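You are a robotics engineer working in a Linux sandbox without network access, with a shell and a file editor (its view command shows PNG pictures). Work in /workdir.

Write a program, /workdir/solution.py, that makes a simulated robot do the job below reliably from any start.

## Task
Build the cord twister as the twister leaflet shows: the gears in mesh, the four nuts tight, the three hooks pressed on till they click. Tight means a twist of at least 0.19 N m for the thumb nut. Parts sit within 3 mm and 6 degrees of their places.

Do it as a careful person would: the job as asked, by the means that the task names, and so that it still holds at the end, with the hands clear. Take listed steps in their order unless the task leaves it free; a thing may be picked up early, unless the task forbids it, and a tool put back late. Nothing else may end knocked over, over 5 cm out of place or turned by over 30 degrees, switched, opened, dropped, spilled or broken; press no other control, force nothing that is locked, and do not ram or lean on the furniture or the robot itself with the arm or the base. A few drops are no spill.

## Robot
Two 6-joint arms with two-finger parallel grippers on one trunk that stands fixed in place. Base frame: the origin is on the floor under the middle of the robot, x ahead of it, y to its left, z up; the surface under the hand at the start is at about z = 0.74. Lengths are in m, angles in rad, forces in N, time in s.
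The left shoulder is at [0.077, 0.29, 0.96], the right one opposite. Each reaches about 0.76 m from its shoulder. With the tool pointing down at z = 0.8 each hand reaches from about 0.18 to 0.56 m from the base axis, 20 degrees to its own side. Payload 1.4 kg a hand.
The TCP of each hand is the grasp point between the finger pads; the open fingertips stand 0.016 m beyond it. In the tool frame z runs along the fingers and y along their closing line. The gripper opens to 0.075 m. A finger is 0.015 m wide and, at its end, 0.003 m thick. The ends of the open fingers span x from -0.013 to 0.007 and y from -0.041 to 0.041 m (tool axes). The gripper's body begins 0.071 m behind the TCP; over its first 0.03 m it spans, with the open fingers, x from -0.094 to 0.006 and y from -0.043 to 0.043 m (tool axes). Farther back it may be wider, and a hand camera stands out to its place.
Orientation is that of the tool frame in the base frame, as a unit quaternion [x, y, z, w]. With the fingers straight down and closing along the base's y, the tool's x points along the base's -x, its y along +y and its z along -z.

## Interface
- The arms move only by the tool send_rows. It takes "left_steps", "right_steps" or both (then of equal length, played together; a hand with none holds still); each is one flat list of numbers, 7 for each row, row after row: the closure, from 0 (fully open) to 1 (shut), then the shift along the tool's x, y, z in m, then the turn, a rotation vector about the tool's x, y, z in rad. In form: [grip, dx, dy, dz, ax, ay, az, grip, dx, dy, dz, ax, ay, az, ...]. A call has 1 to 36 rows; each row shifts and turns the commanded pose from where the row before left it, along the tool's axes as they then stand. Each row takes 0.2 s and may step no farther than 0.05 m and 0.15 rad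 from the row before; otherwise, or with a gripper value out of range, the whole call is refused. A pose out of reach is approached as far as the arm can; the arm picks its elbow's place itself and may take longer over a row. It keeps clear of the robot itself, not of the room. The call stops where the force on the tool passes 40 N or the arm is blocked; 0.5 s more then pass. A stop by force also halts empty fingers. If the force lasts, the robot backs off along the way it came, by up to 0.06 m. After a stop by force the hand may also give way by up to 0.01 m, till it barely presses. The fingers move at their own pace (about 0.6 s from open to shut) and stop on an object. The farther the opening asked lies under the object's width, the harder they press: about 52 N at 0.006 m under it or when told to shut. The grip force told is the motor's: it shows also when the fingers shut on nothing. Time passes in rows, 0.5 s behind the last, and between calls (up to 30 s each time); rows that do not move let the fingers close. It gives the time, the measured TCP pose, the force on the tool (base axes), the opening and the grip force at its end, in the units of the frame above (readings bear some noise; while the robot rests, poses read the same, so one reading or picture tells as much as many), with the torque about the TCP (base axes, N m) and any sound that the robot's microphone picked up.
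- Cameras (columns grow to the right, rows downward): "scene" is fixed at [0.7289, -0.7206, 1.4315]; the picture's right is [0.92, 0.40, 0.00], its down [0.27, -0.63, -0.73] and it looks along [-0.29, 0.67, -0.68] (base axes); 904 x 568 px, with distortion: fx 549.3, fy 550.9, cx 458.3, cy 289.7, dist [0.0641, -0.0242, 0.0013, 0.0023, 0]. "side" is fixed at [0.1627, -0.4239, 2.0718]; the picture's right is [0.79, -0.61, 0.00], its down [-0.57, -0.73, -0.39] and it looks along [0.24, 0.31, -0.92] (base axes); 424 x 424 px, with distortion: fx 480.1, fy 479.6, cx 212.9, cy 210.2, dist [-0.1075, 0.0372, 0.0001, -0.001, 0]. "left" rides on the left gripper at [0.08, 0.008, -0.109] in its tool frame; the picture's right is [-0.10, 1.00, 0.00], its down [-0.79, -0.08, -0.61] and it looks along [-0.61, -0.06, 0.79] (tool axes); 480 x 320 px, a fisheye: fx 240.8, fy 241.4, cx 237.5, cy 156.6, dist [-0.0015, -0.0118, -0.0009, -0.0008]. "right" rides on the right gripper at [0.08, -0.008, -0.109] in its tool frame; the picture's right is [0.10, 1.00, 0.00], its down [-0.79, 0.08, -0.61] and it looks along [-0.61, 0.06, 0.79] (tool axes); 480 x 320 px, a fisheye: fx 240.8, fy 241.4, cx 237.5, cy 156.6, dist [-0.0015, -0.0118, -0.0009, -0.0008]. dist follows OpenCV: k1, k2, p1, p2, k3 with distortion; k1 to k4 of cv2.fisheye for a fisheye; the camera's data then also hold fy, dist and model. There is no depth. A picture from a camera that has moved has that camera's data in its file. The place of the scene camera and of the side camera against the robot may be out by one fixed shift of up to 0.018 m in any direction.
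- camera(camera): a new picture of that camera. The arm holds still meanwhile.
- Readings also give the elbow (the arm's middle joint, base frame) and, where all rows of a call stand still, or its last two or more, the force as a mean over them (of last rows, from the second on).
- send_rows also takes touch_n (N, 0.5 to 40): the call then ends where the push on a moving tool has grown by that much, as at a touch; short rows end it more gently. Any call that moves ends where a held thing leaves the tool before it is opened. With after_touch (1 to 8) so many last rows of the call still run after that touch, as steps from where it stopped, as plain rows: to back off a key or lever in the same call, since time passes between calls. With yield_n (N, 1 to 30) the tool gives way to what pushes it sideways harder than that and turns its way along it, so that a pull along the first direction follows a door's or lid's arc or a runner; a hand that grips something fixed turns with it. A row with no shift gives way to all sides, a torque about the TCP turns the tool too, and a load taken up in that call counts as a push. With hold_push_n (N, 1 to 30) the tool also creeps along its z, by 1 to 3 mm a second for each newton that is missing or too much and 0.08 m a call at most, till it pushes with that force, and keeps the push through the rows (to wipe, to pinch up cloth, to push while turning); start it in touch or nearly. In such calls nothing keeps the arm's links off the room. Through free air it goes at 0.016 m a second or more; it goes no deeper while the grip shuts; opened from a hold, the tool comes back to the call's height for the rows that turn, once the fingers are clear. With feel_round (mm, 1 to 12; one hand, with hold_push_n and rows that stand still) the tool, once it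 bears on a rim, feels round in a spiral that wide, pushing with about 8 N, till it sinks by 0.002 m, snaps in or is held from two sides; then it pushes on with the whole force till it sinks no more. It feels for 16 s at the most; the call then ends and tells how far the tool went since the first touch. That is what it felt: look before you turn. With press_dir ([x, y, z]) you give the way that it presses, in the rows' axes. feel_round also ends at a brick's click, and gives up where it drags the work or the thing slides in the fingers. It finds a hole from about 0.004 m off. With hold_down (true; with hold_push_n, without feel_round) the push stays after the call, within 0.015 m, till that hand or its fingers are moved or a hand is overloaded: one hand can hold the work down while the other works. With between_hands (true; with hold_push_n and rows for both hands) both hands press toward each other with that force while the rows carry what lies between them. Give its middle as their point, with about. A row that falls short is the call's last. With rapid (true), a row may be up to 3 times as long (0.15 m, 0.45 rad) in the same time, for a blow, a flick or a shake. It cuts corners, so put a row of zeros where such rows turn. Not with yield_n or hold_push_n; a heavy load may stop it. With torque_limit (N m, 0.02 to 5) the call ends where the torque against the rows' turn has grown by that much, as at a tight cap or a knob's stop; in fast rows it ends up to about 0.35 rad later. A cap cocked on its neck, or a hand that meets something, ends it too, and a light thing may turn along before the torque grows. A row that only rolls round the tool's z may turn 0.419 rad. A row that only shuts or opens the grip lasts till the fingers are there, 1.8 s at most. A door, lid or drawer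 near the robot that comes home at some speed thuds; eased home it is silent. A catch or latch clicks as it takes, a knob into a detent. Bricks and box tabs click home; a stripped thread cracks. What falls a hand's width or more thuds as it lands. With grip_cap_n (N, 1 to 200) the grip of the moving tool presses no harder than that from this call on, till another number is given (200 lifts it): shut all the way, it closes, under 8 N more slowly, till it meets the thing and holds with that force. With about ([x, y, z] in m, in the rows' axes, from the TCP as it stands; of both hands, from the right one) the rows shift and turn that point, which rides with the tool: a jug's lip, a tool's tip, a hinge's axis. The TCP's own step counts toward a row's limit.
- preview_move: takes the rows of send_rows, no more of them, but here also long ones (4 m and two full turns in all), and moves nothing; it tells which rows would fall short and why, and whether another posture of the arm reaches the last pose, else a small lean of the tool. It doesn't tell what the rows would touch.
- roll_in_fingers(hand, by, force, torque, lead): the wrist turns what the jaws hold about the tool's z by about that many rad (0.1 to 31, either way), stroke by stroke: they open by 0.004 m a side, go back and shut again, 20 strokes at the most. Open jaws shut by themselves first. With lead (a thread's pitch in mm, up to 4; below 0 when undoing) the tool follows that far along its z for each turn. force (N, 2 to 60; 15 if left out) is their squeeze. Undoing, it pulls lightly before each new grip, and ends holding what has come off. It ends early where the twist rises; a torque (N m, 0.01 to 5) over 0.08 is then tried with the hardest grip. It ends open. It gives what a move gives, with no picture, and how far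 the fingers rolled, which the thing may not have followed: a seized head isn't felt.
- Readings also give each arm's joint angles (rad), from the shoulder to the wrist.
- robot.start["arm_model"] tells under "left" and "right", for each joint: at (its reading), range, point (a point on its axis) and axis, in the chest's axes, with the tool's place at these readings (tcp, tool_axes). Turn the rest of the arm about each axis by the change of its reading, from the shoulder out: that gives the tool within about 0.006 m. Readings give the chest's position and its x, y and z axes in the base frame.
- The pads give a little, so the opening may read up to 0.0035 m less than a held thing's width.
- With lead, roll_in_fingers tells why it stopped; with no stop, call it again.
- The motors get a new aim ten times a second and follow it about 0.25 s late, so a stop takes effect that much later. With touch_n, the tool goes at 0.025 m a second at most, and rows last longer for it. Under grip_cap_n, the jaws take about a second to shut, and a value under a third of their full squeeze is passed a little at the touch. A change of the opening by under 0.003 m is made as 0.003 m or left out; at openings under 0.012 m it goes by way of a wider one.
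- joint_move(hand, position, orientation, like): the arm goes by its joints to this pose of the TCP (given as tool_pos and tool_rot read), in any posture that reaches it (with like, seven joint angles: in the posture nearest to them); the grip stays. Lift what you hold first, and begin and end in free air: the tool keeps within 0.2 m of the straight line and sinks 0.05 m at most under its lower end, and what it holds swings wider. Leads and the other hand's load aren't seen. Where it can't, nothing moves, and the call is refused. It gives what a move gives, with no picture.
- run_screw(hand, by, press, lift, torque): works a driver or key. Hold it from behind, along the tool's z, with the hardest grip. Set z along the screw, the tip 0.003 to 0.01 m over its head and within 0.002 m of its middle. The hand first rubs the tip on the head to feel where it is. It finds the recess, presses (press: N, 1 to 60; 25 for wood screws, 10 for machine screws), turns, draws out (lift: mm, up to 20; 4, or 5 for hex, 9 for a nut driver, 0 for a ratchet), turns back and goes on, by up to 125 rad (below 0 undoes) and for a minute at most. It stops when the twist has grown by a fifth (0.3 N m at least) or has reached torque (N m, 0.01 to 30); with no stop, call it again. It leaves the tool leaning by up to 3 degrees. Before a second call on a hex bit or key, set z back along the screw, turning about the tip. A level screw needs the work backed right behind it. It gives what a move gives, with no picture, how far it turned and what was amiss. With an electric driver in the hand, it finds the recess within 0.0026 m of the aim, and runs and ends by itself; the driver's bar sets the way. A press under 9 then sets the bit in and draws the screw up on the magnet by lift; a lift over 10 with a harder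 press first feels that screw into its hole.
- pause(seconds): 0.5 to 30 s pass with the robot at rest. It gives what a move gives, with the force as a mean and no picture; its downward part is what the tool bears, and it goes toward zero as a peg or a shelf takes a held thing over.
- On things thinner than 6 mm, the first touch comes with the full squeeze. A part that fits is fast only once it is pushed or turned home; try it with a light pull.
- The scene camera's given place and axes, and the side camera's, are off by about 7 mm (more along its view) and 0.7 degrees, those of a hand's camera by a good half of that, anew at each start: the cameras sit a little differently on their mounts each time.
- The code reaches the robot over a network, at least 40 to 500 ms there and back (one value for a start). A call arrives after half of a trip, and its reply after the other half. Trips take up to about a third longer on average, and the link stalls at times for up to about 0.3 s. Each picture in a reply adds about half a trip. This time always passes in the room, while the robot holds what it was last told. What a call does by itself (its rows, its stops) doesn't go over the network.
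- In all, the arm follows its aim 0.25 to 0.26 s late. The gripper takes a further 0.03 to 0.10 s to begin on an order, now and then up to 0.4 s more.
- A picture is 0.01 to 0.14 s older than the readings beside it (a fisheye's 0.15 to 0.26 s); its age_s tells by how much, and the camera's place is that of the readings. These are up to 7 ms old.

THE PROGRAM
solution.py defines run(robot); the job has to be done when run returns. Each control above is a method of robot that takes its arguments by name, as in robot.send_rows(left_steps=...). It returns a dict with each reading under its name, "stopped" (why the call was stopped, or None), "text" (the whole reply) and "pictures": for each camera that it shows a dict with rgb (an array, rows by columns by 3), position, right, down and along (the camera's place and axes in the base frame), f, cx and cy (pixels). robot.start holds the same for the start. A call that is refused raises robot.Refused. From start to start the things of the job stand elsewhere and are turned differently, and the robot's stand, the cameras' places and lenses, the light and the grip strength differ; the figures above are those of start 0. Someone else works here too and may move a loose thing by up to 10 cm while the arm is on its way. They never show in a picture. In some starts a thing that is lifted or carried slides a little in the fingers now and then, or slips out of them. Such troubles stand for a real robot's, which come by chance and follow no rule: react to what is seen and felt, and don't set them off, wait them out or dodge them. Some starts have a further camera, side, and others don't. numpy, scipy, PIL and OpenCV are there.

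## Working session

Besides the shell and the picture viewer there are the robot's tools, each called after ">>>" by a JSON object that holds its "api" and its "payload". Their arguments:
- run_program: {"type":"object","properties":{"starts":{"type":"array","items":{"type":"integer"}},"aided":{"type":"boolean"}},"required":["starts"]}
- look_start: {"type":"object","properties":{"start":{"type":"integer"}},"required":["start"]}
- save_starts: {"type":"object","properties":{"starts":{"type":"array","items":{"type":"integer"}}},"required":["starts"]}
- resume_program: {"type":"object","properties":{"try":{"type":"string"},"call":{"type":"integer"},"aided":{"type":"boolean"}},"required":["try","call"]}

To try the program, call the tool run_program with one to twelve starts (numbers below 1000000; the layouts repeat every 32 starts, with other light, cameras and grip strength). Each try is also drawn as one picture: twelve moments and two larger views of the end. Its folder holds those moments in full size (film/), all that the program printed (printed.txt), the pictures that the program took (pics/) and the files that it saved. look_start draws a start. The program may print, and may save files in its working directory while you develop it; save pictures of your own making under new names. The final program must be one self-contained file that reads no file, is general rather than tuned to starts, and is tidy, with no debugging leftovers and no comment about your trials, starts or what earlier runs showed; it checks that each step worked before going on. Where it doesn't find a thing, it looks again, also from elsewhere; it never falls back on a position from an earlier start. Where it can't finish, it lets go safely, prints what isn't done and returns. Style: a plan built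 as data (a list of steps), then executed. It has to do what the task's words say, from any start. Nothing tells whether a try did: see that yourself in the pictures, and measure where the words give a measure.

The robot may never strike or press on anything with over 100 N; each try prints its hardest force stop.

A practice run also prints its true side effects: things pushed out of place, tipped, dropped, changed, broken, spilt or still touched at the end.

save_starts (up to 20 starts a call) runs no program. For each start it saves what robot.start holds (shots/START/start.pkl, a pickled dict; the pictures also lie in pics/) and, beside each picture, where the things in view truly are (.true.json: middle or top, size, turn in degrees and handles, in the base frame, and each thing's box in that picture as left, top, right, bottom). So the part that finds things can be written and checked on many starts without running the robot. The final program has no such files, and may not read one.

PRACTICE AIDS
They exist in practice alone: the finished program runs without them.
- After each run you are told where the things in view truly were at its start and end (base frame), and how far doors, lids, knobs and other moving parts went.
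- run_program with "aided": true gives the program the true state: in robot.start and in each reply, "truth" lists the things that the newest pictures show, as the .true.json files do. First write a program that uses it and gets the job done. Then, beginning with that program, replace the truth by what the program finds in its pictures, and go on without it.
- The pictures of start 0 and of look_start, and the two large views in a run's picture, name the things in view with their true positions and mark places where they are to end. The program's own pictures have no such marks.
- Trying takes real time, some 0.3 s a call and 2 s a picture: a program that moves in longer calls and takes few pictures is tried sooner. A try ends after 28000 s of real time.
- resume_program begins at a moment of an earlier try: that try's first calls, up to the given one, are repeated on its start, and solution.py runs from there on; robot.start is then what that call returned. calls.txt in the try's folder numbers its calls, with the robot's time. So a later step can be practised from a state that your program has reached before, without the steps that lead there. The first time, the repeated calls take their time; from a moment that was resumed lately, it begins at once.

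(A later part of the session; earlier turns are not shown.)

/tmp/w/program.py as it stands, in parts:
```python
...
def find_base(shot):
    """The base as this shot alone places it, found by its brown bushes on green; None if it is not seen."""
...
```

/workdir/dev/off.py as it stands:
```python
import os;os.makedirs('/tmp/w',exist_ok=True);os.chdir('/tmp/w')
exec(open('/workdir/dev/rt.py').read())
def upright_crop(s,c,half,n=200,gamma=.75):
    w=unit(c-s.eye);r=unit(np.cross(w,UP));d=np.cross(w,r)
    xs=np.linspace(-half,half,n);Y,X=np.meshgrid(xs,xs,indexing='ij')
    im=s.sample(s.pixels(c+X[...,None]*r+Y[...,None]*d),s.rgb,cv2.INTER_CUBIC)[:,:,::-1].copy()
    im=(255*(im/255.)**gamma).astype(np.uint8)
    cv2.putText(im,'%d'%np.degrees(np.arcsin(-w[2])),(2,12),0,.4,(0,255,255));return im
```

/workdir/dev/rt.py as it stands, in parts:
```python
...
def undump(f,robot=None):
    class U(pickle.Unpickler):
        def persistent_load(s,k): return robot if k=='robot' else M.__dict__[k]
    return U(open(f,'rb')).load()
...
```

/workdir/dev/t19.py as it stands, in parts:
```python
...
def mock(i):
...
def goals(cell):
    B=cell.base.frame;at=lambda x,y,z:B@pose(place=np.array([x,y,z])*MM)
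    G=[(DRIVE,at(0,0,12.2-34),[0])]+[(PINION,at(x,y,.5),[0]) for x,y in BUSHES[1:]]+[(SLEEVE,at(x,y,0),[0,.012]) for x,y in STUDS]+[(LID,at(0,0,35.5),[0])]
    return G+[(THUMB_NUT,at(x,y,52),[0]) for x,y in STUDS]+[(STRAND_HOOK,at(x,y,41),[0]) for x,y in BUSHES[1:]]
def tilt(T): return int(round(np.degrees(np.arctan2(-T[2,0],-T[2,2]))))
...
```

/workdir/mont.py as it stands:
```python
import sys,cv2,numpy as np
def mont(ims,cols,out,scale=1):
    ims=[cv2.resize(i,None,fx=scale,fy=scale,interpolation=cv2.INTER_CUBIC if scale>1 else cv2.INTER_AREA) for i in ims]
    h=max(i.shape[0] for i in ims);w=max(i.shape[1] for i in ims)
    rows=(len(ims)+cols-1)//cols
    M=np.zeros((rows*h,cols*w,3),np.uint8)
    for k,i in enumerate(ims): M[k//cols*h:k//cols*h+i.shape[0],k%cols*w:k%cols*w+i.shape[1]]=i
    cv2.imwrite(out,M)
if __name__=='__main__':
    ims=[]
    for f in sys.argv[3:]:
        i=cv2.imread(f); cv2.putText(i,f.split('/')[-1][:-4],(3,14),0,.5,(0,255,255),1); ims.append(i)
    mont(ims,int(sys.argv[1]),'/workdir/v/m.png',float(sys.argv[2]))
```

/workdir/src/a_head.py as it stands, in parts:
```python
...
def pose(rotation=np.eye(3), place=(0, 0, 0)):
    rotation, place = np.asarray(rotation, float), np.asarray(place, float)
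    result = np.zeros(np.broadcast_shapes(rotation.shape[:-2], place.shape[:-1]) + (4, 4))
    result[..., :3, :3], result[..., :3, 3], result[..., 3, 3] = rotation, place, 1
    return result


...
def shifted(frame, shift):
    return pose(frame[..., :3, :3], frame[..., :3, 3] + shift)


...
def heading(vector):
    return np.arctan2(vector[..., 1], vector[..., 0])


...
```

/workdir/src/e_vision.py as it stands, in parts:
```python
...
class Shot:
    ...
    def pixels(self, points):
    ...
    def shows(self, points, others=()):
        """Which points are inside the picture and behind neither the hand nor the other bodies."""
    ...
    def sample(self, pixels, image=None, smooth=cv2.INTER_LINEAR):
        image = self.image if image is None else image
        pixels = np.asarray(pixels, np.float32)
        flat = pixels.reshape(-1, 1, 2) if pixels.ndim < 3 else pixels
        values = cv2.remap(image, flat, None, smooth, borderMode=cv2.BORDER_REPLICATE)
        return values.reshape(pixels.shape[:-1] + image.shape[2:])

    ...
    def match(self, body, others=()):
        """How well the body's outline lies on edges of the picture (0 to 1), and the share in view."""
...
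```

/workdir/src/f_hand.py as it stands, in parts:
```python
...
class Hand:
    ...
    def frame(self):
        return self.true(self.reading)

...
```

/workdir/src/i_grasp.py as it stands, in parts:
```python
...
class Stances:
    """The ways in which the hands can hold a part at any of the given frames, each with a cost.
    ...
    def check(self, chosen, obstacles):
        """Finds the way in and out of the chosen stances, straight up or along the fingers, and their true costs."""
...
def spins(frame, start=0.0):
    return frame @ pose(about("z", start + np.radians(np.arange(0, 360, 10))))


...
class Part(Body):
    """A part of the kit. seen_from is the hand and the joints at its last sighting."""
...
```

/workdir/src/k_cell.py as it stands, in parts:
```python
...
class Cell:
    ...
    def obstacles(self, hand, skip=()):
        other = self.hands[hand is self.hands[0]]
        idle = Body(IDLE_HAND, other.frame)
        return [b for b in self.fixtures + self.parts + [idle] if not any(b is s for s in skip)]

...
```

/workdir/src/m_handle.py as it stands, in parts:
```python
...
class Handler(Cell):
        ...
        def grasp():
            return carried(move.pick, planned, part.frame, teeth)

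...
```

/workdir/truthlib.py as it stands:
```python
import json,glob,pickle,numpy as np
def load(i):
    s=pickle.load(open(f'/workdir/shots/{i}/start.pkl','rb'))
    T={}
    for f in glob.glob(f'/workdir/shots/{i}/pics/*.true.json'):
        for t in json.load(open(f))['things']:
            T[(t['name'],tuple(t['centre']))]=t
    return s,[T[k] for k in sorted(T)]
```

>>> {"api": "run_program", "payload": {"starts": [1,3,19,24,26,27,28,30], "aided": true}}

```text
start 1: the program ran to its end; ended at 102 s after 69 calls; force stops 0; side effects: none; picture: runs/021_start1/film.png
truly, at the start (base frame, m): drive gear middle [0.491, 0.324, 0.783], turned 88.0 degrees; small gear middle [0.565, 0.24, 0.8], turned -90.0 degrees; small gear middle [0.505, 0.24, 0.8], turned -90.0 degrees; small gear middle [0.445, 0.24, 0.8], turned -90.0 degrees; spacer middle [0.678, -0.055, 0.766], turned -59.0 degrees; spacer middle [0.4, 0.15, 0.766], turned -174.0 degrees; spacer middle [0.552, -0.27, 0.758], turned -140.0 degrees; spacer middle [0.417, -0.247, 0.766], turned 1.0 degrees; gear cover middle [0.622, -0.157, 0.775], turned -90.0 degrees; thumb nut middle [0.424, -0.018, 0.755], turned -80.0 degrees; thumb nut middle [0.709, 0.029, 0.755], turned 118.0 degrees; thumb nut middle [0.516, -0.15, 0.755], turned 26.0 degrees; thumb nut middle [0.387, -0.147, 0.755], turned 90.0 degrees; strand hook middle [0.642, 0.39, 0.75], turned 8.0 degrees; strand hook middle [0.507, 0.408, 0.75], turned 169.0 degrees; strand hook middle [0.693, 0.242, 0.756], turned -20.0 degrees
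truly, at the end (base frame, m): drive gear middle [0.491, 0.324, 0.783], turned 88.0 degrees; small gear middle [0.565, 0.24, 0.8], turned -90.0 degrees; small gear middle [0.505, 0.24, 0.8], turned -90.0 degrees; small gear middle [0.445, 0.24, 0.8], turned -90.0 degrees; spacer middle [0.678, -0.055, 0.766], turned -59.0 degrees; spacer middle [0.4, 0.15, 0.766], turned -174.0 degrees; spacer middle [0.552, -0.27, 0.758], turned -140.0 degrees; spacer middle [0.417, -0.247, 0.766], turned 1.0 degrees; gear cover middle [0.622, -0.157, 0.775], turned -90.0 degrees; thumb nut middle [0.424, -0.018, 0.755], turned -80.0 degrees; thumb nut middle [0.709, 0.029, 0.755], turned 118.0 degrees; thumb nut middle [0.516, -0.15, 0.755], turned 26.0 degrees; thumb nut middle [0.387, -0.147, 0.755], turned 90.0 degrees; strand hook middle [0.642, 0.39, 0.75], turned 8.0 degrees; strand hook middle [0.507, 0.408, 0.75], turned 169.0 degrees; strand hook middle [0.693, 0.242, 0.756], turned -20.0 degrees
[597.9  66.9 778. ] 0.2

start 3: the program ran to its end; ended at 112 s after 70 calls; force stops 0; side effects: none; picture: runs/021_start3/film.png
truly, at the start (base frame, m): drive gear middle [0.637, 0.4, 0.783], turned -104.0 degrees; small gear middle [0.565, 0.29, 0.8], turned -90.0 degrees; small gear middle [0.505, 0.29, 0.8], turned -90.0 degrees; small gear middle [0.445, 0.29, 0.8], turned -90.0 degrees; spacer middle [0.392, -0.043, 0.766], turned -81.0 degrees; spacer middle [0.366, 0.138, 0.748], turned 89.0 degrees; spacer middle [0.435, -0.28, 0.758], turned -43.0 degrees; spacer middle [0.398, -0.273, 0.758], turned -54.0 degrees; gear cover middle [0.622, -0.107, 0.775], turned -90.0 degrees; thumb nut middle [0.695, 0.074, 0.755], turned -175.0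 degrees; thumb nut middle [0.675, -0.012, 0.755], turned -162.0 degrees; thumb nut middle [0.44, -0.218, 0.748], turned -152.0 degrees; thumb nut middle [0.554, -0.259, 0.747], turned -162.0 degrees; strand hook middle [0.536, 0.348, 0.756], turned -112.0 degrees; strand hook middle [0.443, 0.152, 0.756], turned -154.0 degrees; strand hook middle [0.404, 0.322, 0.756], turned 47.0 degrees
truly, at the end (base frame, m): drive gear middle [0.637, 0.4, 0.783], turned -104.0 degrees; small gear middle [0.565, 0.29, 0.8], turned -90.0 degrees; small gear middle [0.505, 0.29, 0.8], turned -90.0 degrees; small gear middle [0.445, 0.29, 0.8], turned -90.0 degrees; spacer middle [0.392, -0.043, 0.766], turned -81.0 degrees; spacer middle [0.366, 0.138, 0.748], turned 89.0 degrees; spacer middle [0.435, -0.28, 0.758], turned -43.0 degrees; spacer middle [0.398, -0.273, 0.758], turned -54.0 degrees; gear cover middle [0.622, -0.107, 0.775], turned -90.0 degrees; thumb nut middle [0.695, 0.074, 0.755], turned -175.0 degrees; thumb nut middle [0.675, -0.012, 0.755], turned -162.0 degrees; thumb nut middle [0.44, -0.218, 0.748], turned -152.0 degrees; thumb nut middle [0.554, -0.259, 0.747], turned -162.0 degrees; strand hook middle [0.536, 0.348, 0.756], turned -112.0 degrees; strand hook middle [0.443, 0.152, 0.756], turned -154.0 degrees; strand hook middle [0.404, 0.322, 0.756], turned 47.0 degrees
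[587. 118. 778.] 0.0

start 19: the program ran to its end; ended at 97 s after 70 calls; force stops 0; side effects: none; picture: runs/021_start19/film.png
truly, at the start (base frame, m): drive gear middle [0.72, 0.399, 0.775], turned -68.0 degrees; small gear middle [0.565, 0.29, 0.8], turned -90.0 degrees; small gear middle [0.505, 0.29, 0.8], turned -90.0 degrees; small gear middle [0.445, 0.29, 0.8], turned -90.0 degrees; spacer middle [0.361, -0.019, 0.748], turned -86.0 degrees; spacer middle [0.374, -0.055, 0.758], turned -111.0 degrees; spacer middle [0.51, -0.141, 0.766], turned 76.0 degrees; spacer middle [0.461, -0.194, 0.766], turned -78.0 degrees; gear cover middle [0.622, -0.107, 0.775], turned -90.0 degrees; thumb nut middle [0.422, 0.075, 0.755], turned -2.0 degrees; thumb nut middle [0.478, -0.009, 0.755], turned -173.0 degrees; thumb nut middle [0.501, -0.098, 0.755], turned -96.0 degrees; thumb nut middle [0.453, -0.241, 0.747], turned 152.0 degrees; strand hook middle [0.379, 0.212, 0.756], turned 84.0 degrees; strand hook middle [0.711, 0.141, 0.756], turned -115.0 degrees; strand hook middle [0.367, 0.429, 0.761], turned -8.0 degrees
truly, at the end (base frame, m): drive gear middle [0.72, 0.399, 0.775], turned -68.0 degrees; small gear middle [0.565, 0.29, 0.8], turned -90.0 degrees; small gear middle [0.505, 0.29, 0.8], turned -90.0 degrees; small gear middle [0.445, 0.29, 0.8], turned -90.0 degrees; spacer middle [0.361, -0.019, 0.748], turned -86.0 degrees; spacer middle [0.374, -0.055, 0.758], turned -111.0 degrees; spacer middle [0.51, -0.141, 0.766], turned 76.0 degrees; spacer middle [0.461, -0.194, 0.766], turned -78.0 degrees; gear cover middle [0.622, -0.107, 0.775], turned -90.0 degrees; thumb nut middle [0.422, 0.075, 0.755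], turned -2.0 degrees; thumb nut middle [0.478, -0.009, 0.755], turned -173.0 degrees; thumb nut middle [0.501, -0.098, 0.755], turned -96.0 degrees; thumb nut middle [0.453, -0.241, 0.747], turned 152.0 degrees; strand hook middle [0.379, 0.212, 0.756], turned 84.0 degrees; strand hook middle [0.711, 0.141, 0.756], turned -115.0 degrees; strand hook middle [0.367, 0.429, 0.761], turned -8.0 degrees
[588.6 112.9 778. ] 0.4

start 24: the program ran to its end; ended at 111 s after 70 calls; force stops 0; side effects: none; picture: runs/021_start24/film.png
truly, at the start (base frame, m): drive gear middle [0.453, 0.345, 0.783], turned -42.0 degrees; small gear middle [0.565, 0.24, 0.8], turned -90.0 degrees; small gear middle [0.505, 0.24, 0.8], turned -90.0 degrees; small gear middle [0.445, 0.24, 0.8], turned -90.0 degrees; spacer middle [0.39, 0.094, 0.766], turned -139.0 degrees; spacer middle [0.386, -0.01, 0.766], turned -77.0 degrees; spacer middle [0.482, -0.144, 0.766], turned 31.0 degrees; spacer middle [0.491, -0.309, 0.758], turned 19.0 degrees; gear cover middle [0.622, -0.157, 0.775], turned -90.0 degrees; thumb nut middle [0.373, -0.076, 0.752], turned -85.0 degrees; thumb nut middle [0.432, -0.124, 0.755], turned -90.0 degrees; thumb nut middle [0.445, -0.299, 0.747], turned -11.0 degrees; thumb nut middle [0.613, -0.268, 0.75], turned -121.0 degrees; strand hook middle [0.712, 0.28, 0.756], turned -107.0 degrees; strand hook middle [0.717, 0.104, 0.75], turned -53.0 degrees; strand hook middle [0.384, 0.188, 0.75], turned 91.0 degrees
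truly, at the end (base frame, m): drive gear middle [0.453, 0.345, 0.783], turned -42.0 degrees; small gear middle [0.565, 0.24, 0.8], turned -90.0 degrees; small gear middle [0.505, 0.24, 0.8], turned -90.0 degrees; small gear middle [0.445, 0.24, 0.8], turned -90.0 degrees; spacer middle [0.39, 0.094, 0.766], turned -139.0 degrees; spacer middle [0.386, -0.01, 0.766], turned -77.0 degrees; spacer middle [0.482, -0.144, 0.766], turned 31.0 degrees; spacer middle [0.491, -0.309, 0.758], turned 19.0 degrees; gear cover middle [0.622, -0.157, 0.775], turned -90.0 degrees; thumb nut middle [0.373, -0.076, 0.752], turned -85.0 degrees; thumb nut middle [0.432, -0.124, 0.755], turned -90.0 degrees; thumb nut middle [0.445, -0.299, 0.747], turned -11.0 degrees; thumb nut middle [0.613, -0.268, 0.75], turned -121.0 degrees; strand hook middle [0.712, 0.28, 0.756], turned -107.0 degrees; strand hook middle [0.717, 0.104, 0.75], turned -53.0 degrees; strand hook middle [0.384, 0.188, 0.75], turned 91.0 degrees
[592.7  59.6 778. ] -0.4

start 26: the program crashed; ended at 53 s after 46 calls; force stops 0; side effects: none; picture: runs/021_start26/film.png
truly, at the start (base frame, m): drive gear middle [0.423, 0.074, 0.775], turned -144.0 degrees; small gear middle [0.615, 0.29, 0.8], turned -90.0 degrees; small gear middle [0.555, 0.29, 0.8], turned -90.0 degrees; small gear middle [0.495, 0.29, 0.8], turned -90.0 degrees; spacer middle [0.588, 0.005, 0.766], turned 126.0 degrees; spacer middle [0.461, 0.143, 0.766], turned -163.0 degrees; spacer middle [0.537, -0.183, 0.766], turned 91.0 degrees; spacer middle [0.441, -0.089, 0.766], turned -87.0 degrees; gear cover middle [0.672, -0.107, 0.775], turned -90.0 degrees; thumb nut middle [0.452, 0.005, 0.755], turned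 86.0 degrees; thumb nut middle [0.488, -0.043, 0.755], turned -19.0 degrees; thumb nut middle [0.483, -0.261, 0.747], turned 107.0 degrees; thumb nut middle [0.607, -0.192, 0.755], turned 108.0 degrees; strand hook middle [0.436, 0.277, 0.756], turned 106.0 degrees; strand hook middle [0.582, 0.251, 0.757], turned 145.0 degrees; strand hook middle [0.457, 0.221, 0.756], turned -152.0 degrees
truly, at the end (base frame, m): drive gear middle [0.423, 0.074, 0.775], turned -144.0 degrees; small gear middle [0.615, 0.29, 0.8], turned -90.0 degrees; small gear middle [0.555, 0.29, 0.8], turned -90.0 degrees; small gear middle [0.495, 0.29, 0.8], turned -90.0 degrees; spacer middle [0.588, 0.005, 0.766], turned 126.0 degrees; spacer middle [0.461, 0.143, 0.766], turned -163.0 degrees; spacer middle [0.537, -0.183, 0.766], turned 91.0 degrees; spacer middle [0.441, -0.089, 0.766], turned -87.0 degrees; gear cover middle [0.672, -0.107, 0.775], turned -90.0 degrees; thumb nut middle [0.452, 0.005, 0.755], turned 86.0 degrees; thumb nut middle [0.488, -0.043, 0.755], turned -19.0 degrees; thumb nut middle [0.483, -0.261, 0.747], turned 107.0 degrees; thumb nut middle [0.607, -0.192, 0.755], turned 108.0 degrees; strand hook middle [0.436, 0.277, 0.756], turned 106.0 degrees; strand hook middle [0.582, 0.251, 0.757], turned 145.0 degrees; strand hook middle [0.457, 0.221, 0.756], turned -152.0 degrees
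Traceback (most recent call last):
  File "solution.py", line 4, in run
    cell.find_station()
    ~~~~~~~~~~~~~~~~~^^
  File "/workdir/runs/021_start26/program.py", line 1124, in find_station
    views = [self.base_views(hand) for hand in self.hands[::-1]][::-1]
             ~~~~~~~~~~~~~~~^^^^^^
  File "/workdir/runs/021_start26/program.py", line 1145, in base_views
    raise Trouble(f"the {hand.side} camera does not make out the base")
prog.Trouble: the right camera does not make out the base

start 27: the program ran to its end; ended at 89 s after 56 calls; force stops 0; side effects: none; picture: runs/021_start27/film.png
truly, at the start (base frame, m): drive gear middle [0.377, 0.158, 0.775], turned 0.0 degrees; small gear middle [0.565, 0.19, 0.8], turned -90.0 degrees; small gear middle [0.505, 0.19, 0.8], turned -90.0 degrees; small gear middle [0.445, 0.19, 0.8], turned -90.0 degrees; spacer middle [0.736, -0.047, 0.748], turned -93.0 degrees; spacer middle [0.437, -0.1, 0.766], turned 2.0 degrees; spacer middle [0.583, -0.378, 0.758], turned 105.0 degrees; spacer middle [0.433, -0.373, 0.758], turned 49.0 degrees; gear cover middle [0.622, -0.207, 0.775], turned -90.0 degrees; thumb nut middle [0.392, -0.12, 0.755], turned 150.0 degrees; thumb nut middle [0.376, -0.048, 0.748], turned 70.0 degrees; thumb nut middle [0.714, -0.213, 0.755], turned 45.0 degrees; thumb nut middle [0.532, -0.38, 0.747], turned 174.0 degrees; strand hook middle [0.702, 0.201, 0.756], turned -175.0 degrees; strand hook middle [0.714, 0.063, 0.759], turned 140.0 degrees; strand hook middle [0.433, 0.263, 0.756], turned -126.0 degrees
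truly, at the end (base frame, m): drive gear middle [0.377, 0.158, 0.775], turned 0.0 degrees; small gear middle [0.565, 0.19, 0.8], turned -90.0 degrees; small gear middle [0.505, 0.19, 0.8], turned -90.0 degrees; small gear middle [0.445, 0.19, 0.8], turned -90.0 degrees; spacer middle [0.736, -0.047, 0.748], turned -93.0 degrees; spacer middle [0.437, -0.1, 0.766], turned 2.0 degrees; spacer middle [0.583, -0.378, 0.758], turned 105.0 degrees; spacer middle [0.433, -0.373, 0.758], turned 49.0 degrees; gear cover middle [0.622, -0.207, 0.775], turned -90.0 degrees; thumb nut middle [0.392, -0.12, 0.755], turned 150.0 degrees; thumb nut middle [0.376, -0.048, 0.748], turned 70.0 degrees; thumb nut middle [0.714, -0.213, 0.755], turned 45.0 degrees; thumb nut middle [0.532, -0.38, 0.747], turned 174.0 degrees; strand hook middle [0.702, 0.201, 0.756], turned -175.0 degrees; strand hook middle [0.714, 0.063, 0.759], turned 140.0 degrees; strand hook middle [0.433, 0.263, 0.756], turned -126.0 degrees
[595.7  19.2 778. ] 0.6

start 28: the program ran to its end; ended at 98 s after 67 calls; force stops 0; side effects: none; picture: runs/021_start28/film.png
truly, at the start (base frame, m): drive gear middle [0.473, 0.436, 0.783], turned 41.0 degrees; small gear middle [0.565, 0.29, 0.8], turned -90.0 degrees; small gear middle [0.505, 0.29, 0.8], turned -90.0 degrees; small gear middle [0.445, 0.29, 0.8], turned -90.0 degrees; spacer middle [0.387, 0.002, 0.766], turned -46.0 degrees; spacer middle [0.685, 0.008, 0.766], turned 64.0 degrees; spacer middle [0.537, -0.222, 0.758], turned 0.0 degrees; spacer middle [0.493, -0.25, 0.758], turned -44.0 degrees; gear cover middle [0.622, -0.107, 0.775], turned -90.0 degrees; thumb nut middle [0.43, 0.031, 0.755], turned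 -143.0 degrees; thumb nut middle [0.504, -0.061, 0.755], turned 33.0 degrees; thumb nut middle [0.526, -0.137, 0.755], turned -10.0 degrees; thumb nut middle [0.451, -0.13, 0.755], turned 78.0 degrees; strand hook middle [0.694, 0.381, 0.756], turned -143.0 degrees; strand hook middle [0.702, 0.429, 0.756], turned -102.0 degrees; strand hook middle [0.685, 0.063, 0.756], turned -9.0 degrees
truly, at the end (base frame, m): drive gear middle [0.473, 0.436, 0.783], turned 41.0 degrees; small gear middle [0.565, 0.29, 0.8], turned -90.0 degrees; small gear middle [0.505, 0.29, 0.8], turned -90.0 degrees; small gear middle [0.445, 0.29, 0.8], turned -90.0 degrees; spacer middle [0.387, 0.002, 0.766], turned -46.0 degrees; spacer middle [0.685, 0.008, 0.766], turned 64.0 degrees; spacer middle [0.537, -0.222, 0.758], turned 0.0 degrees; spacer middle [0.493, -0.25, 0.758], turned -44.0 degrees; gear cover middle [0.622, -0.107, 0.775], turned -90.0 degrees; thumb nut middle [0.43, 0.031, 0.755], turned -143.0 degrees; thumb nut middle [0.504, -0.061, 0.755], turned 33.0 degrees; thumb nut middle [0.526, -0.137, 0.755], turned -10.0 degrees; thumb nut middle [0.451, -0.13, 0.755], turned 78.0 degrees; strand hook middle [0.694, 0.381, 0.756], turned -143.0 degrees; strand hook middle [0.702, 0.429, 0.756], turned -102.0 degrees; strand hook middle [0.685, 0.063, 0.756], turned -9.0 degrees
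[585.9 114.5 777.9] 0.1

start 30: the program ran to its end; ended at 106 s after 70 calls; force stops 0; side effects: none; picture: runs/021_start30/film.png
truly, at the start (base frame, m): drive gear middle [0.475, 0.174, 0.783], turned -10.0 degrees; small gear middle [0.615, 0.24, 0.8], turned -90.0 degrees; small gear middle [0.555, 0.24, 0.8], turned -90.0 degrees; small gear middle [0.495, 0.24, 0.8], turned -90.0 degrees; spacer middle [0.438, -0.041, 0.766], turned -124.0 degrees; spacer middle [0.756, 0.016, 0.766], turned 16.0 degrees; spacer middle [0.633, -0.327, 0.758], turned 127.0 degrees; spacer middle [0.509, -0.291, 0.758], turned 157.0 degrees; gear cover middle [0.672, -0.157, 0.775], turned -90.0 degrees; thumb nut middle [0.423, 0.04, 0.752], turned -85.0 degrees; thumb nut middle [0.422, -0.1, 0.747], turned -120.0 degrees; thumb nut middle [0.444, -0.218, 0.755], turned -179.0 degrees; thumb nut middle [0.505, -0.147, 0.755], turned -142.0 degrees; strand hook middle [0.636, 0.191, 0.756], turned -52.0 degrees; strand hook middle [0.569, 0.39, 0.75], turned -27.0 degrees; strand hook middle [0.478, 0.386, 0.756], turned -38.0 degrees
truly, at the end (base frame, m): drive gear middle [0.475, 0.174, 0.783], turned -10.0 degrees; small gear middle [0.615, 0.24, 0.8], turned -90.0 degrees; small gear middle [0.555, 0.24, 0.8], turned -90.0 degrees; small gear middle [0.495, 0.24, 0.8], turned -90.0 degrees; spacer middle [0.438, -0.041, 0.766], turned -124.0 degrees; spacer middle [0.756, 0.016, 0.766], turned 16.0 degrees; spacer middle [0.633, -0.327, 0.758], turned 127.0 degrees; spacer middle [0.509, -0.291, 0.758], turned 157.0 degrees; gear cover middle [0.672, -0.157, 0.775], turned -90.0 degrees; thumb nut middle [0.423, 0.04, 0.752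], turned -85.0 degrees; thumb nut middle [0.422, -0.1, 0.747], turned -120.0 degrees; thumb nut middle [0.444, -0.218, 0.755], turned -179.0 degrees; thumb nut middle [0.505, -0.147, 0.755], turned -142.0 degrees; strand hook middle [0.636, 0.191, 0.756], turned -52.0 degrees; strand hook middle [0.569, 0.39, 0.75], turned -27.0 degrees; strand hook middle [0.478, 0.386, 0.756], turned -38.0 degrees
[634.7  66.7 778. ] -0.1
```

```bash
cd /workdir; ls runs/021_start26/pics | grep png | tail -16 | tr '\n' ' '; python3 mont.py 4 0.6 $(ls runs/021_start26/pics/*right.png | tail -14 | head -12)
```

```text
019_right.png 022_right.png 024_right.png 027_right.png 029_right.png 031_right.png 034_right.png 036_right.png 038_right.png 041_right.png 043_right.png 045_right.png 048_right.png 050_right.png 052_right.png 055_right.png 
```

View /workdir/v/m.png

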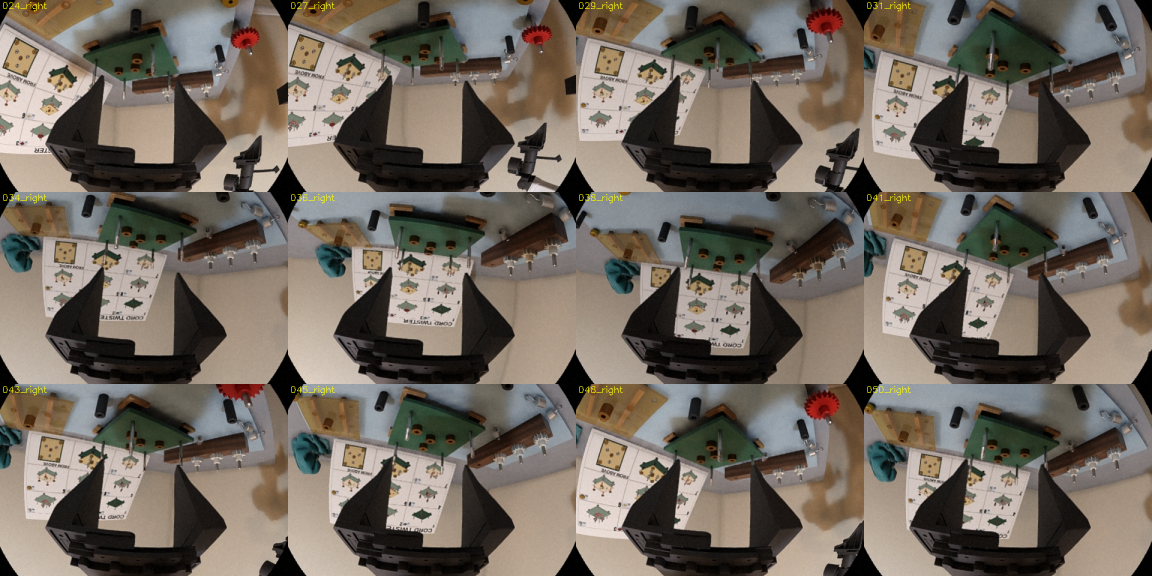

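```bash
cd /workdir; cat > dev/t20.py <<'E'
exec(open('/workdir/dev/off.py').read())
import truthlib
def load(i):
    f=sorted(glob.glob(f'/workdir/runs/02[1-9]_start{i}/cp_cal.pkl'))
    return undump(f[-1]) if f else undump(f'/workdir/runs/007_start{i}/shots.pkl')[0]
if __name__=='__main__':
  ims=[]
  for i in map(int,sys.argv[1:]):
    cell=load(i);t0=time.time()
    xs,ys=np.arange(.82,.15,-.0015),np.arange(.62,-.5,-.0015)
    X,Y=np.meshgrid(xs,ys,indexing='ij');P=np.stack([X,Y,0*X+.755],-1)
    best=np.zeros(X.shape);out=np.zeros(X.shape+(3,),np.uint8);cnt=np.zeros(X.shape)
    for s in cell.survey:
        C=P[::4,::4];v=s.shows(C.reshape(-1,3),[cell.base,cell.fixtures[5]]).reshape(C.shape[:2])
        v=cv2.resize(np.uint8(v),X.shape[::-1],interpolation=0)
        r=P-s.eye;d=np.linalg.norm(r,axis=2);q=v*(-r[...,2]/d)**2/d
        im=s.sample(s.pixels(P),s.rgb);out[q>best]=im[q>best];best=np.maximum(best,q);cnt+=q>1
    print(time.time()-t0,[ (t['name'][:8],int(cnt[int((.82-t['centre'][0])/.0015),int((.62-t['centre'][1])/.0015)])) for t in truthlib.load(i)[1]])
    ims.append(out[...,::-1])
  mont(ims,2,'/workdir/v/a.png')
E
python3 dev/t20.py 24 27 30 1
```

```text
1.6852021217346191 [('drive ge', 2), ('gear cov', 3), ('small ge', 0), ('small ge', 0), ('small ge', 0), ('spacer', 7), ('spacer', 8), ('spacer', 5), ('spacer', 3), ('strand h', 4), ('strand h', 0), ('strand h', 2), ('thumb nu', 2), ('thumb nu', 3), ('thumb nu', 1), ('thumb nu', 2)]
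1.2228844165802002 [('drive ge', 3), ('gear cov', 3), ('small ge', 0), ('small ge', 0), ('small ge', 0), ('spacer', 1), ('spacer', 2), ('spacer', 2), ('spacer', 1), ('strand h', 1), ('strand h', 7), ('strand h', 0), ('thumb nu', 2), ('thumb nu', 2), ('thumb nu', 3), ('thumb nu', 0)]
1.4988083839416504 [('drive ge', 8), ('gear cov', 4), ('small ge', 0), ('small ge', 0), ('small ge', 0), ('spacer', 4), ('spacer', 4), ('spacer', 2), ('spacer', 0), ('strand h', 1), ('strand h', 2), ('strand h', 7), ('thumb nu', 2), ('thumb nu', 9), ('thumb nu', 0), ('thumb nu', 3)]
1.562915325164795 [('drive ge', 1), ('gear cov', 4), ('small ge', 0), ('small ge', 0), ('small ge', 0), ('spacer', 12), ('spacer', 1), ('spacer', 2), ('spacer', 4), ('strand h', 1), ('strand h', 1), ('strand h', 0), ('thumb nu', 2), ('thumb nu', 4), ('thumb nu', 6), ('thumb nu', 2)]
```

View /workdir/v/a.png

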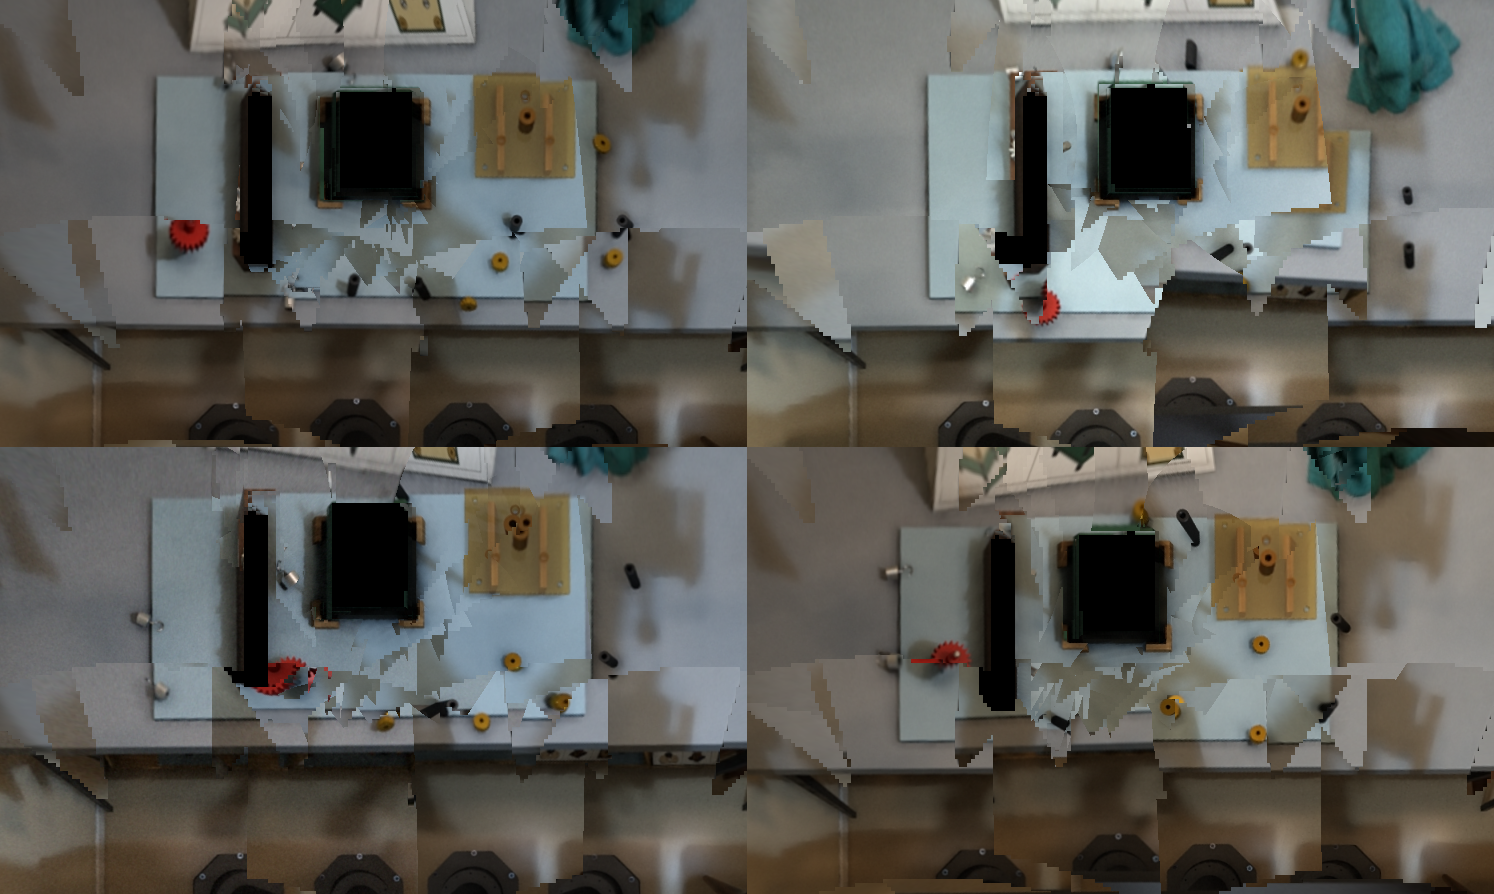

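```bash
cd /workdir; cat > dev/t21.py <<'E'
exec(open('/workdir/dev/t20.py').read().split("if __name__")[0])
for i in (27,24,30):
    cell=load(i);print(i,[(dg(h.offsets),mm(h.stand)) for h in cell.hands])
    o=[]
    for s in cell.survey:
        b=find_base(s);o.append(s.hand.side[0]+('-' if b is None else '%d/%.2f/%d'%(dg(heading(b.frame[:3,0])),s.match(b)[0],1e3*np.linalg.norm(b.frame[:3,3]-cell.base.frame[:3,3]))))
    print(' '.join(o))
E
python3 dev/t21.py
cat > dev/t22.py <<'E'
exec(open('/workdir/dev/t19.py').read().split("if __name__")[0])
for i in (5,9,10,24,27,26,30):
    cell=mock(i);cell.parts=[];B=cell.base.frame;o=[]
    G=goals(cell);G=[g for g in G if g[0] is not THUMB_NUT][:9]+[(THUMB_NUT,B@pose(place=np.array([x,y,46])*MM),[0]) for x,y in STUDS]+[(STRAND_HOOK,B@pose(place=np.array([x,y,43.5])*MM),[0]) for x,y in BUSHES[1:]]
    for k,g,_ in G:
        S=Stances(cell.hands,k,spins(g),k.grasps,k.widths);idx=np.argsort(S.cost+k.flaws[S.grasp])[:1500];S.check(idx,lambda h:cell.obstacles(h))
        c=np.where(S.checked,S.cost+k.flaws[S.grasp],np.inf);j=c.argmin() if len(c) else 0
        o.append(k.name[:2]+(':NONE' if not len(c) or np.isinf(c[j]) else f':{"lr"[S.hand[j]]}{tilt(S.tools[j])}({c[j]:.1f})'))
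        if k is THUMB_NUT and len(c):
            ok=np.isfinite(c);o[-1]+='w%d'%(10*max([ (ok&(S.grasp==gr)&(S.hand==h)).sum() for gr in set(S.grasp[ok]) for h in(0,1)]+[0]))
        p=Part(k,shifted(g,-.0065*UP*(k is THUMB_NUT)),None);cell.parts.append(p)
    print(i,B[:2,3].round(2),' '.join(o),flush=True)
E
python3 dev/t22.py
```

```text
27 [(array([ 0.1,  0.1, -0.1,  2.9,  1.9, -0.8]), array([11.6,  0. ,  0.1])), (array([ 0.6,  0.1, -1. , -3.4, -0.8, -2.9]), array([-11.6,  -0. ,  -0. ]))]
l- l0/0.81/3 l0/0.87/4 l- r- r- r0/0.80/5 r- r0/0.79/1 r0/0.86/2 r0/0.78/1 r- r0/0.91/1 r- r0/0.80/2 r0/0.82/2 r0/0.88/2 l0/0.81/0 l0/0.87/0 l0/0.87/0 l0/0.87/0 l0/0.87/0 l0/0.87/0 l0/0.87/0 l0/0.87/0
24 [(array([ 0.2, -0.1, -0.1,  0.2, -1.7,  0.9]), array([1.6, 1. , 0.2])), (array([-0.2, -0.1,  0.1,  0.5, -1.8,  2.4]), array([-1.6, -1. ,  0.1]))]
l- l0/0.81/5 l0/0.83/3 l- r- r- r0/0.76/4 r- r- r0/0.87/1 r0/0.75/1 r- r- r0/0.90/0 r- r0/0.86/0 r- r0/0.91/1 r0/0.87/2 r0/0.76/0 l- l0/0.78/0 l- l- l0/0.82/0 l0/0.88/0 l0/0.91/0 l0/0.84/0 l- l- l0/0.83/2 l0/0.87/0
30 [(array([ 0.4, -0. ,  0.4,  1.4,  0.3, -2.4]), array([-0.2,  1.3,  0.5])), (array([-0.4,  0.1,  0.1,  1.4,  1.4, -0.7]), array([ 0.3, -1.3,  0. ]))]
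l- l0/0.78/4 l0/0.86/2 l- r- r- r0/0.73/4 r- r- r- r0/0.77/0 r- r0/0.88/0 r- r- r- r0/0.76/0 r- r0/0.90/0 r- r0/0.89/0 r0/0.78/1 l0/0.75/0 l- l0/0.82/0 l0/0.79/1 l0/0.85/0 l- l- l0/0.85/0 l0/0.85/0 l0/0.85/0
import 0.6682155132293701
[('drive gear', 983), ('small gear', 268), ('spacer', 2016), ('thumb nut', 864), ('hook', 1152), ('cover', 161)]
5 [0.44 0.12] dr:l10(0.2) sm:l5(0.0) sm:l0(0.0) sm:l0(0.0) sp:l0(0.0) sp:l10(0.0) sp:l0(0.0) sp:l0(0.0) co:l0(0.0) th:l5(0.1)w220 th:l10(0.1)w190 th:l0(0.1)w230 th:l0(0.1)w210 ho:l5(0.0) ho:l0(0.0) ho:l0(0.0)
9 [ 0.54 -0.03] dr:r20(0.2) sm:r30(0.1) sm:l20(0.0) sm:r15(0.0) sp:l30(0.1) sp:r25(0.1) sp:l10(0.0) sp:r5(0.0) co:r20(0.0) th:l35(0.2)w120 th:r30(0.2)w130 th:l10(0.1)w170 th:r5(0.1)w210 ho:r30(0.1) ho:l20(0.0) ho:r15(0.0)
10 [0.54 0.02] dr:l25(0.2) sm:l30(0.1) sm:l15(0.0) sm:r20(0.0) sp:l30(0.1) sp:r30(0.1) sp:l5(0.0) sp:r5(0.0) co:l25(0.1) th:l30(0.2)w130 th:r30(0.2)w120 th:l10(0.1)w210 th:r10(0.1)w190 ho:l30(0.1) ho:l15(0.0) ho:r20(0.0)
24 [0.59 0.07] dr:l30(0.2) sm:l35(0.1) sm:l20(0.0) sm:l25(0.1) sp:l35(0.1) sp:l45(0.2) sp:l10(0.0) sp:l20(0.0) co:l30(0.1) th:l35(0.2)w120 th:l45(0.3)w90 th:l10(0.1)w190 th:l25(0.1)w140 ho:l35(0.1) ho:l20(0.0) ho:l30(0.1)
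27 [0.59 0.02] dr:r35(0.3) sm:l40(0.1) sm:l25(0.1) sm:r30(0.1) sp:l40(0.1) sp:r40(0.1) sp:l15(0.0) sp:r20(0.0) co:l35(0.1) th:l40(0.2)w110 th:r45(0.3)w100 th:l15(0.1)w160 th:r20(0.1)w150 ho:l40(0.2) ho:l25(0.1) ho:r30(0.1)
26 [0.64 0.12] dr:l35(0.3) sm:l45(0.2) sm:l30(0.1) sm:l35(0.1) sp:l45(0.2) sp:l50(0.2) sp:l15(0.0) sp:l25(0.1) co:l35(0.1) th:l45(0.3)w90 th:l50(0.3)w60 th:l20(0.1)w160 th:l25(0.2)w140 ho:l45(0.2) ho:l30(0.1) ho:l35(0.1)
30 [0.64 0.07] dr:l40(0.3) sm:l45(0.2) sm:l30(0.1) sm:l35(0.1) sp:l45(0.2) sp:r60(0.3) sp:l20(0.0) sp:l30(0.1) co:l40(0.1) th:l50(0.3)w80 th:r60(0.4)w60 th:l20(0.1)w150 th:l30(0.2)w130 ho:l50(0.2) ho:l30(0.1) ho:l40(0.2)
```

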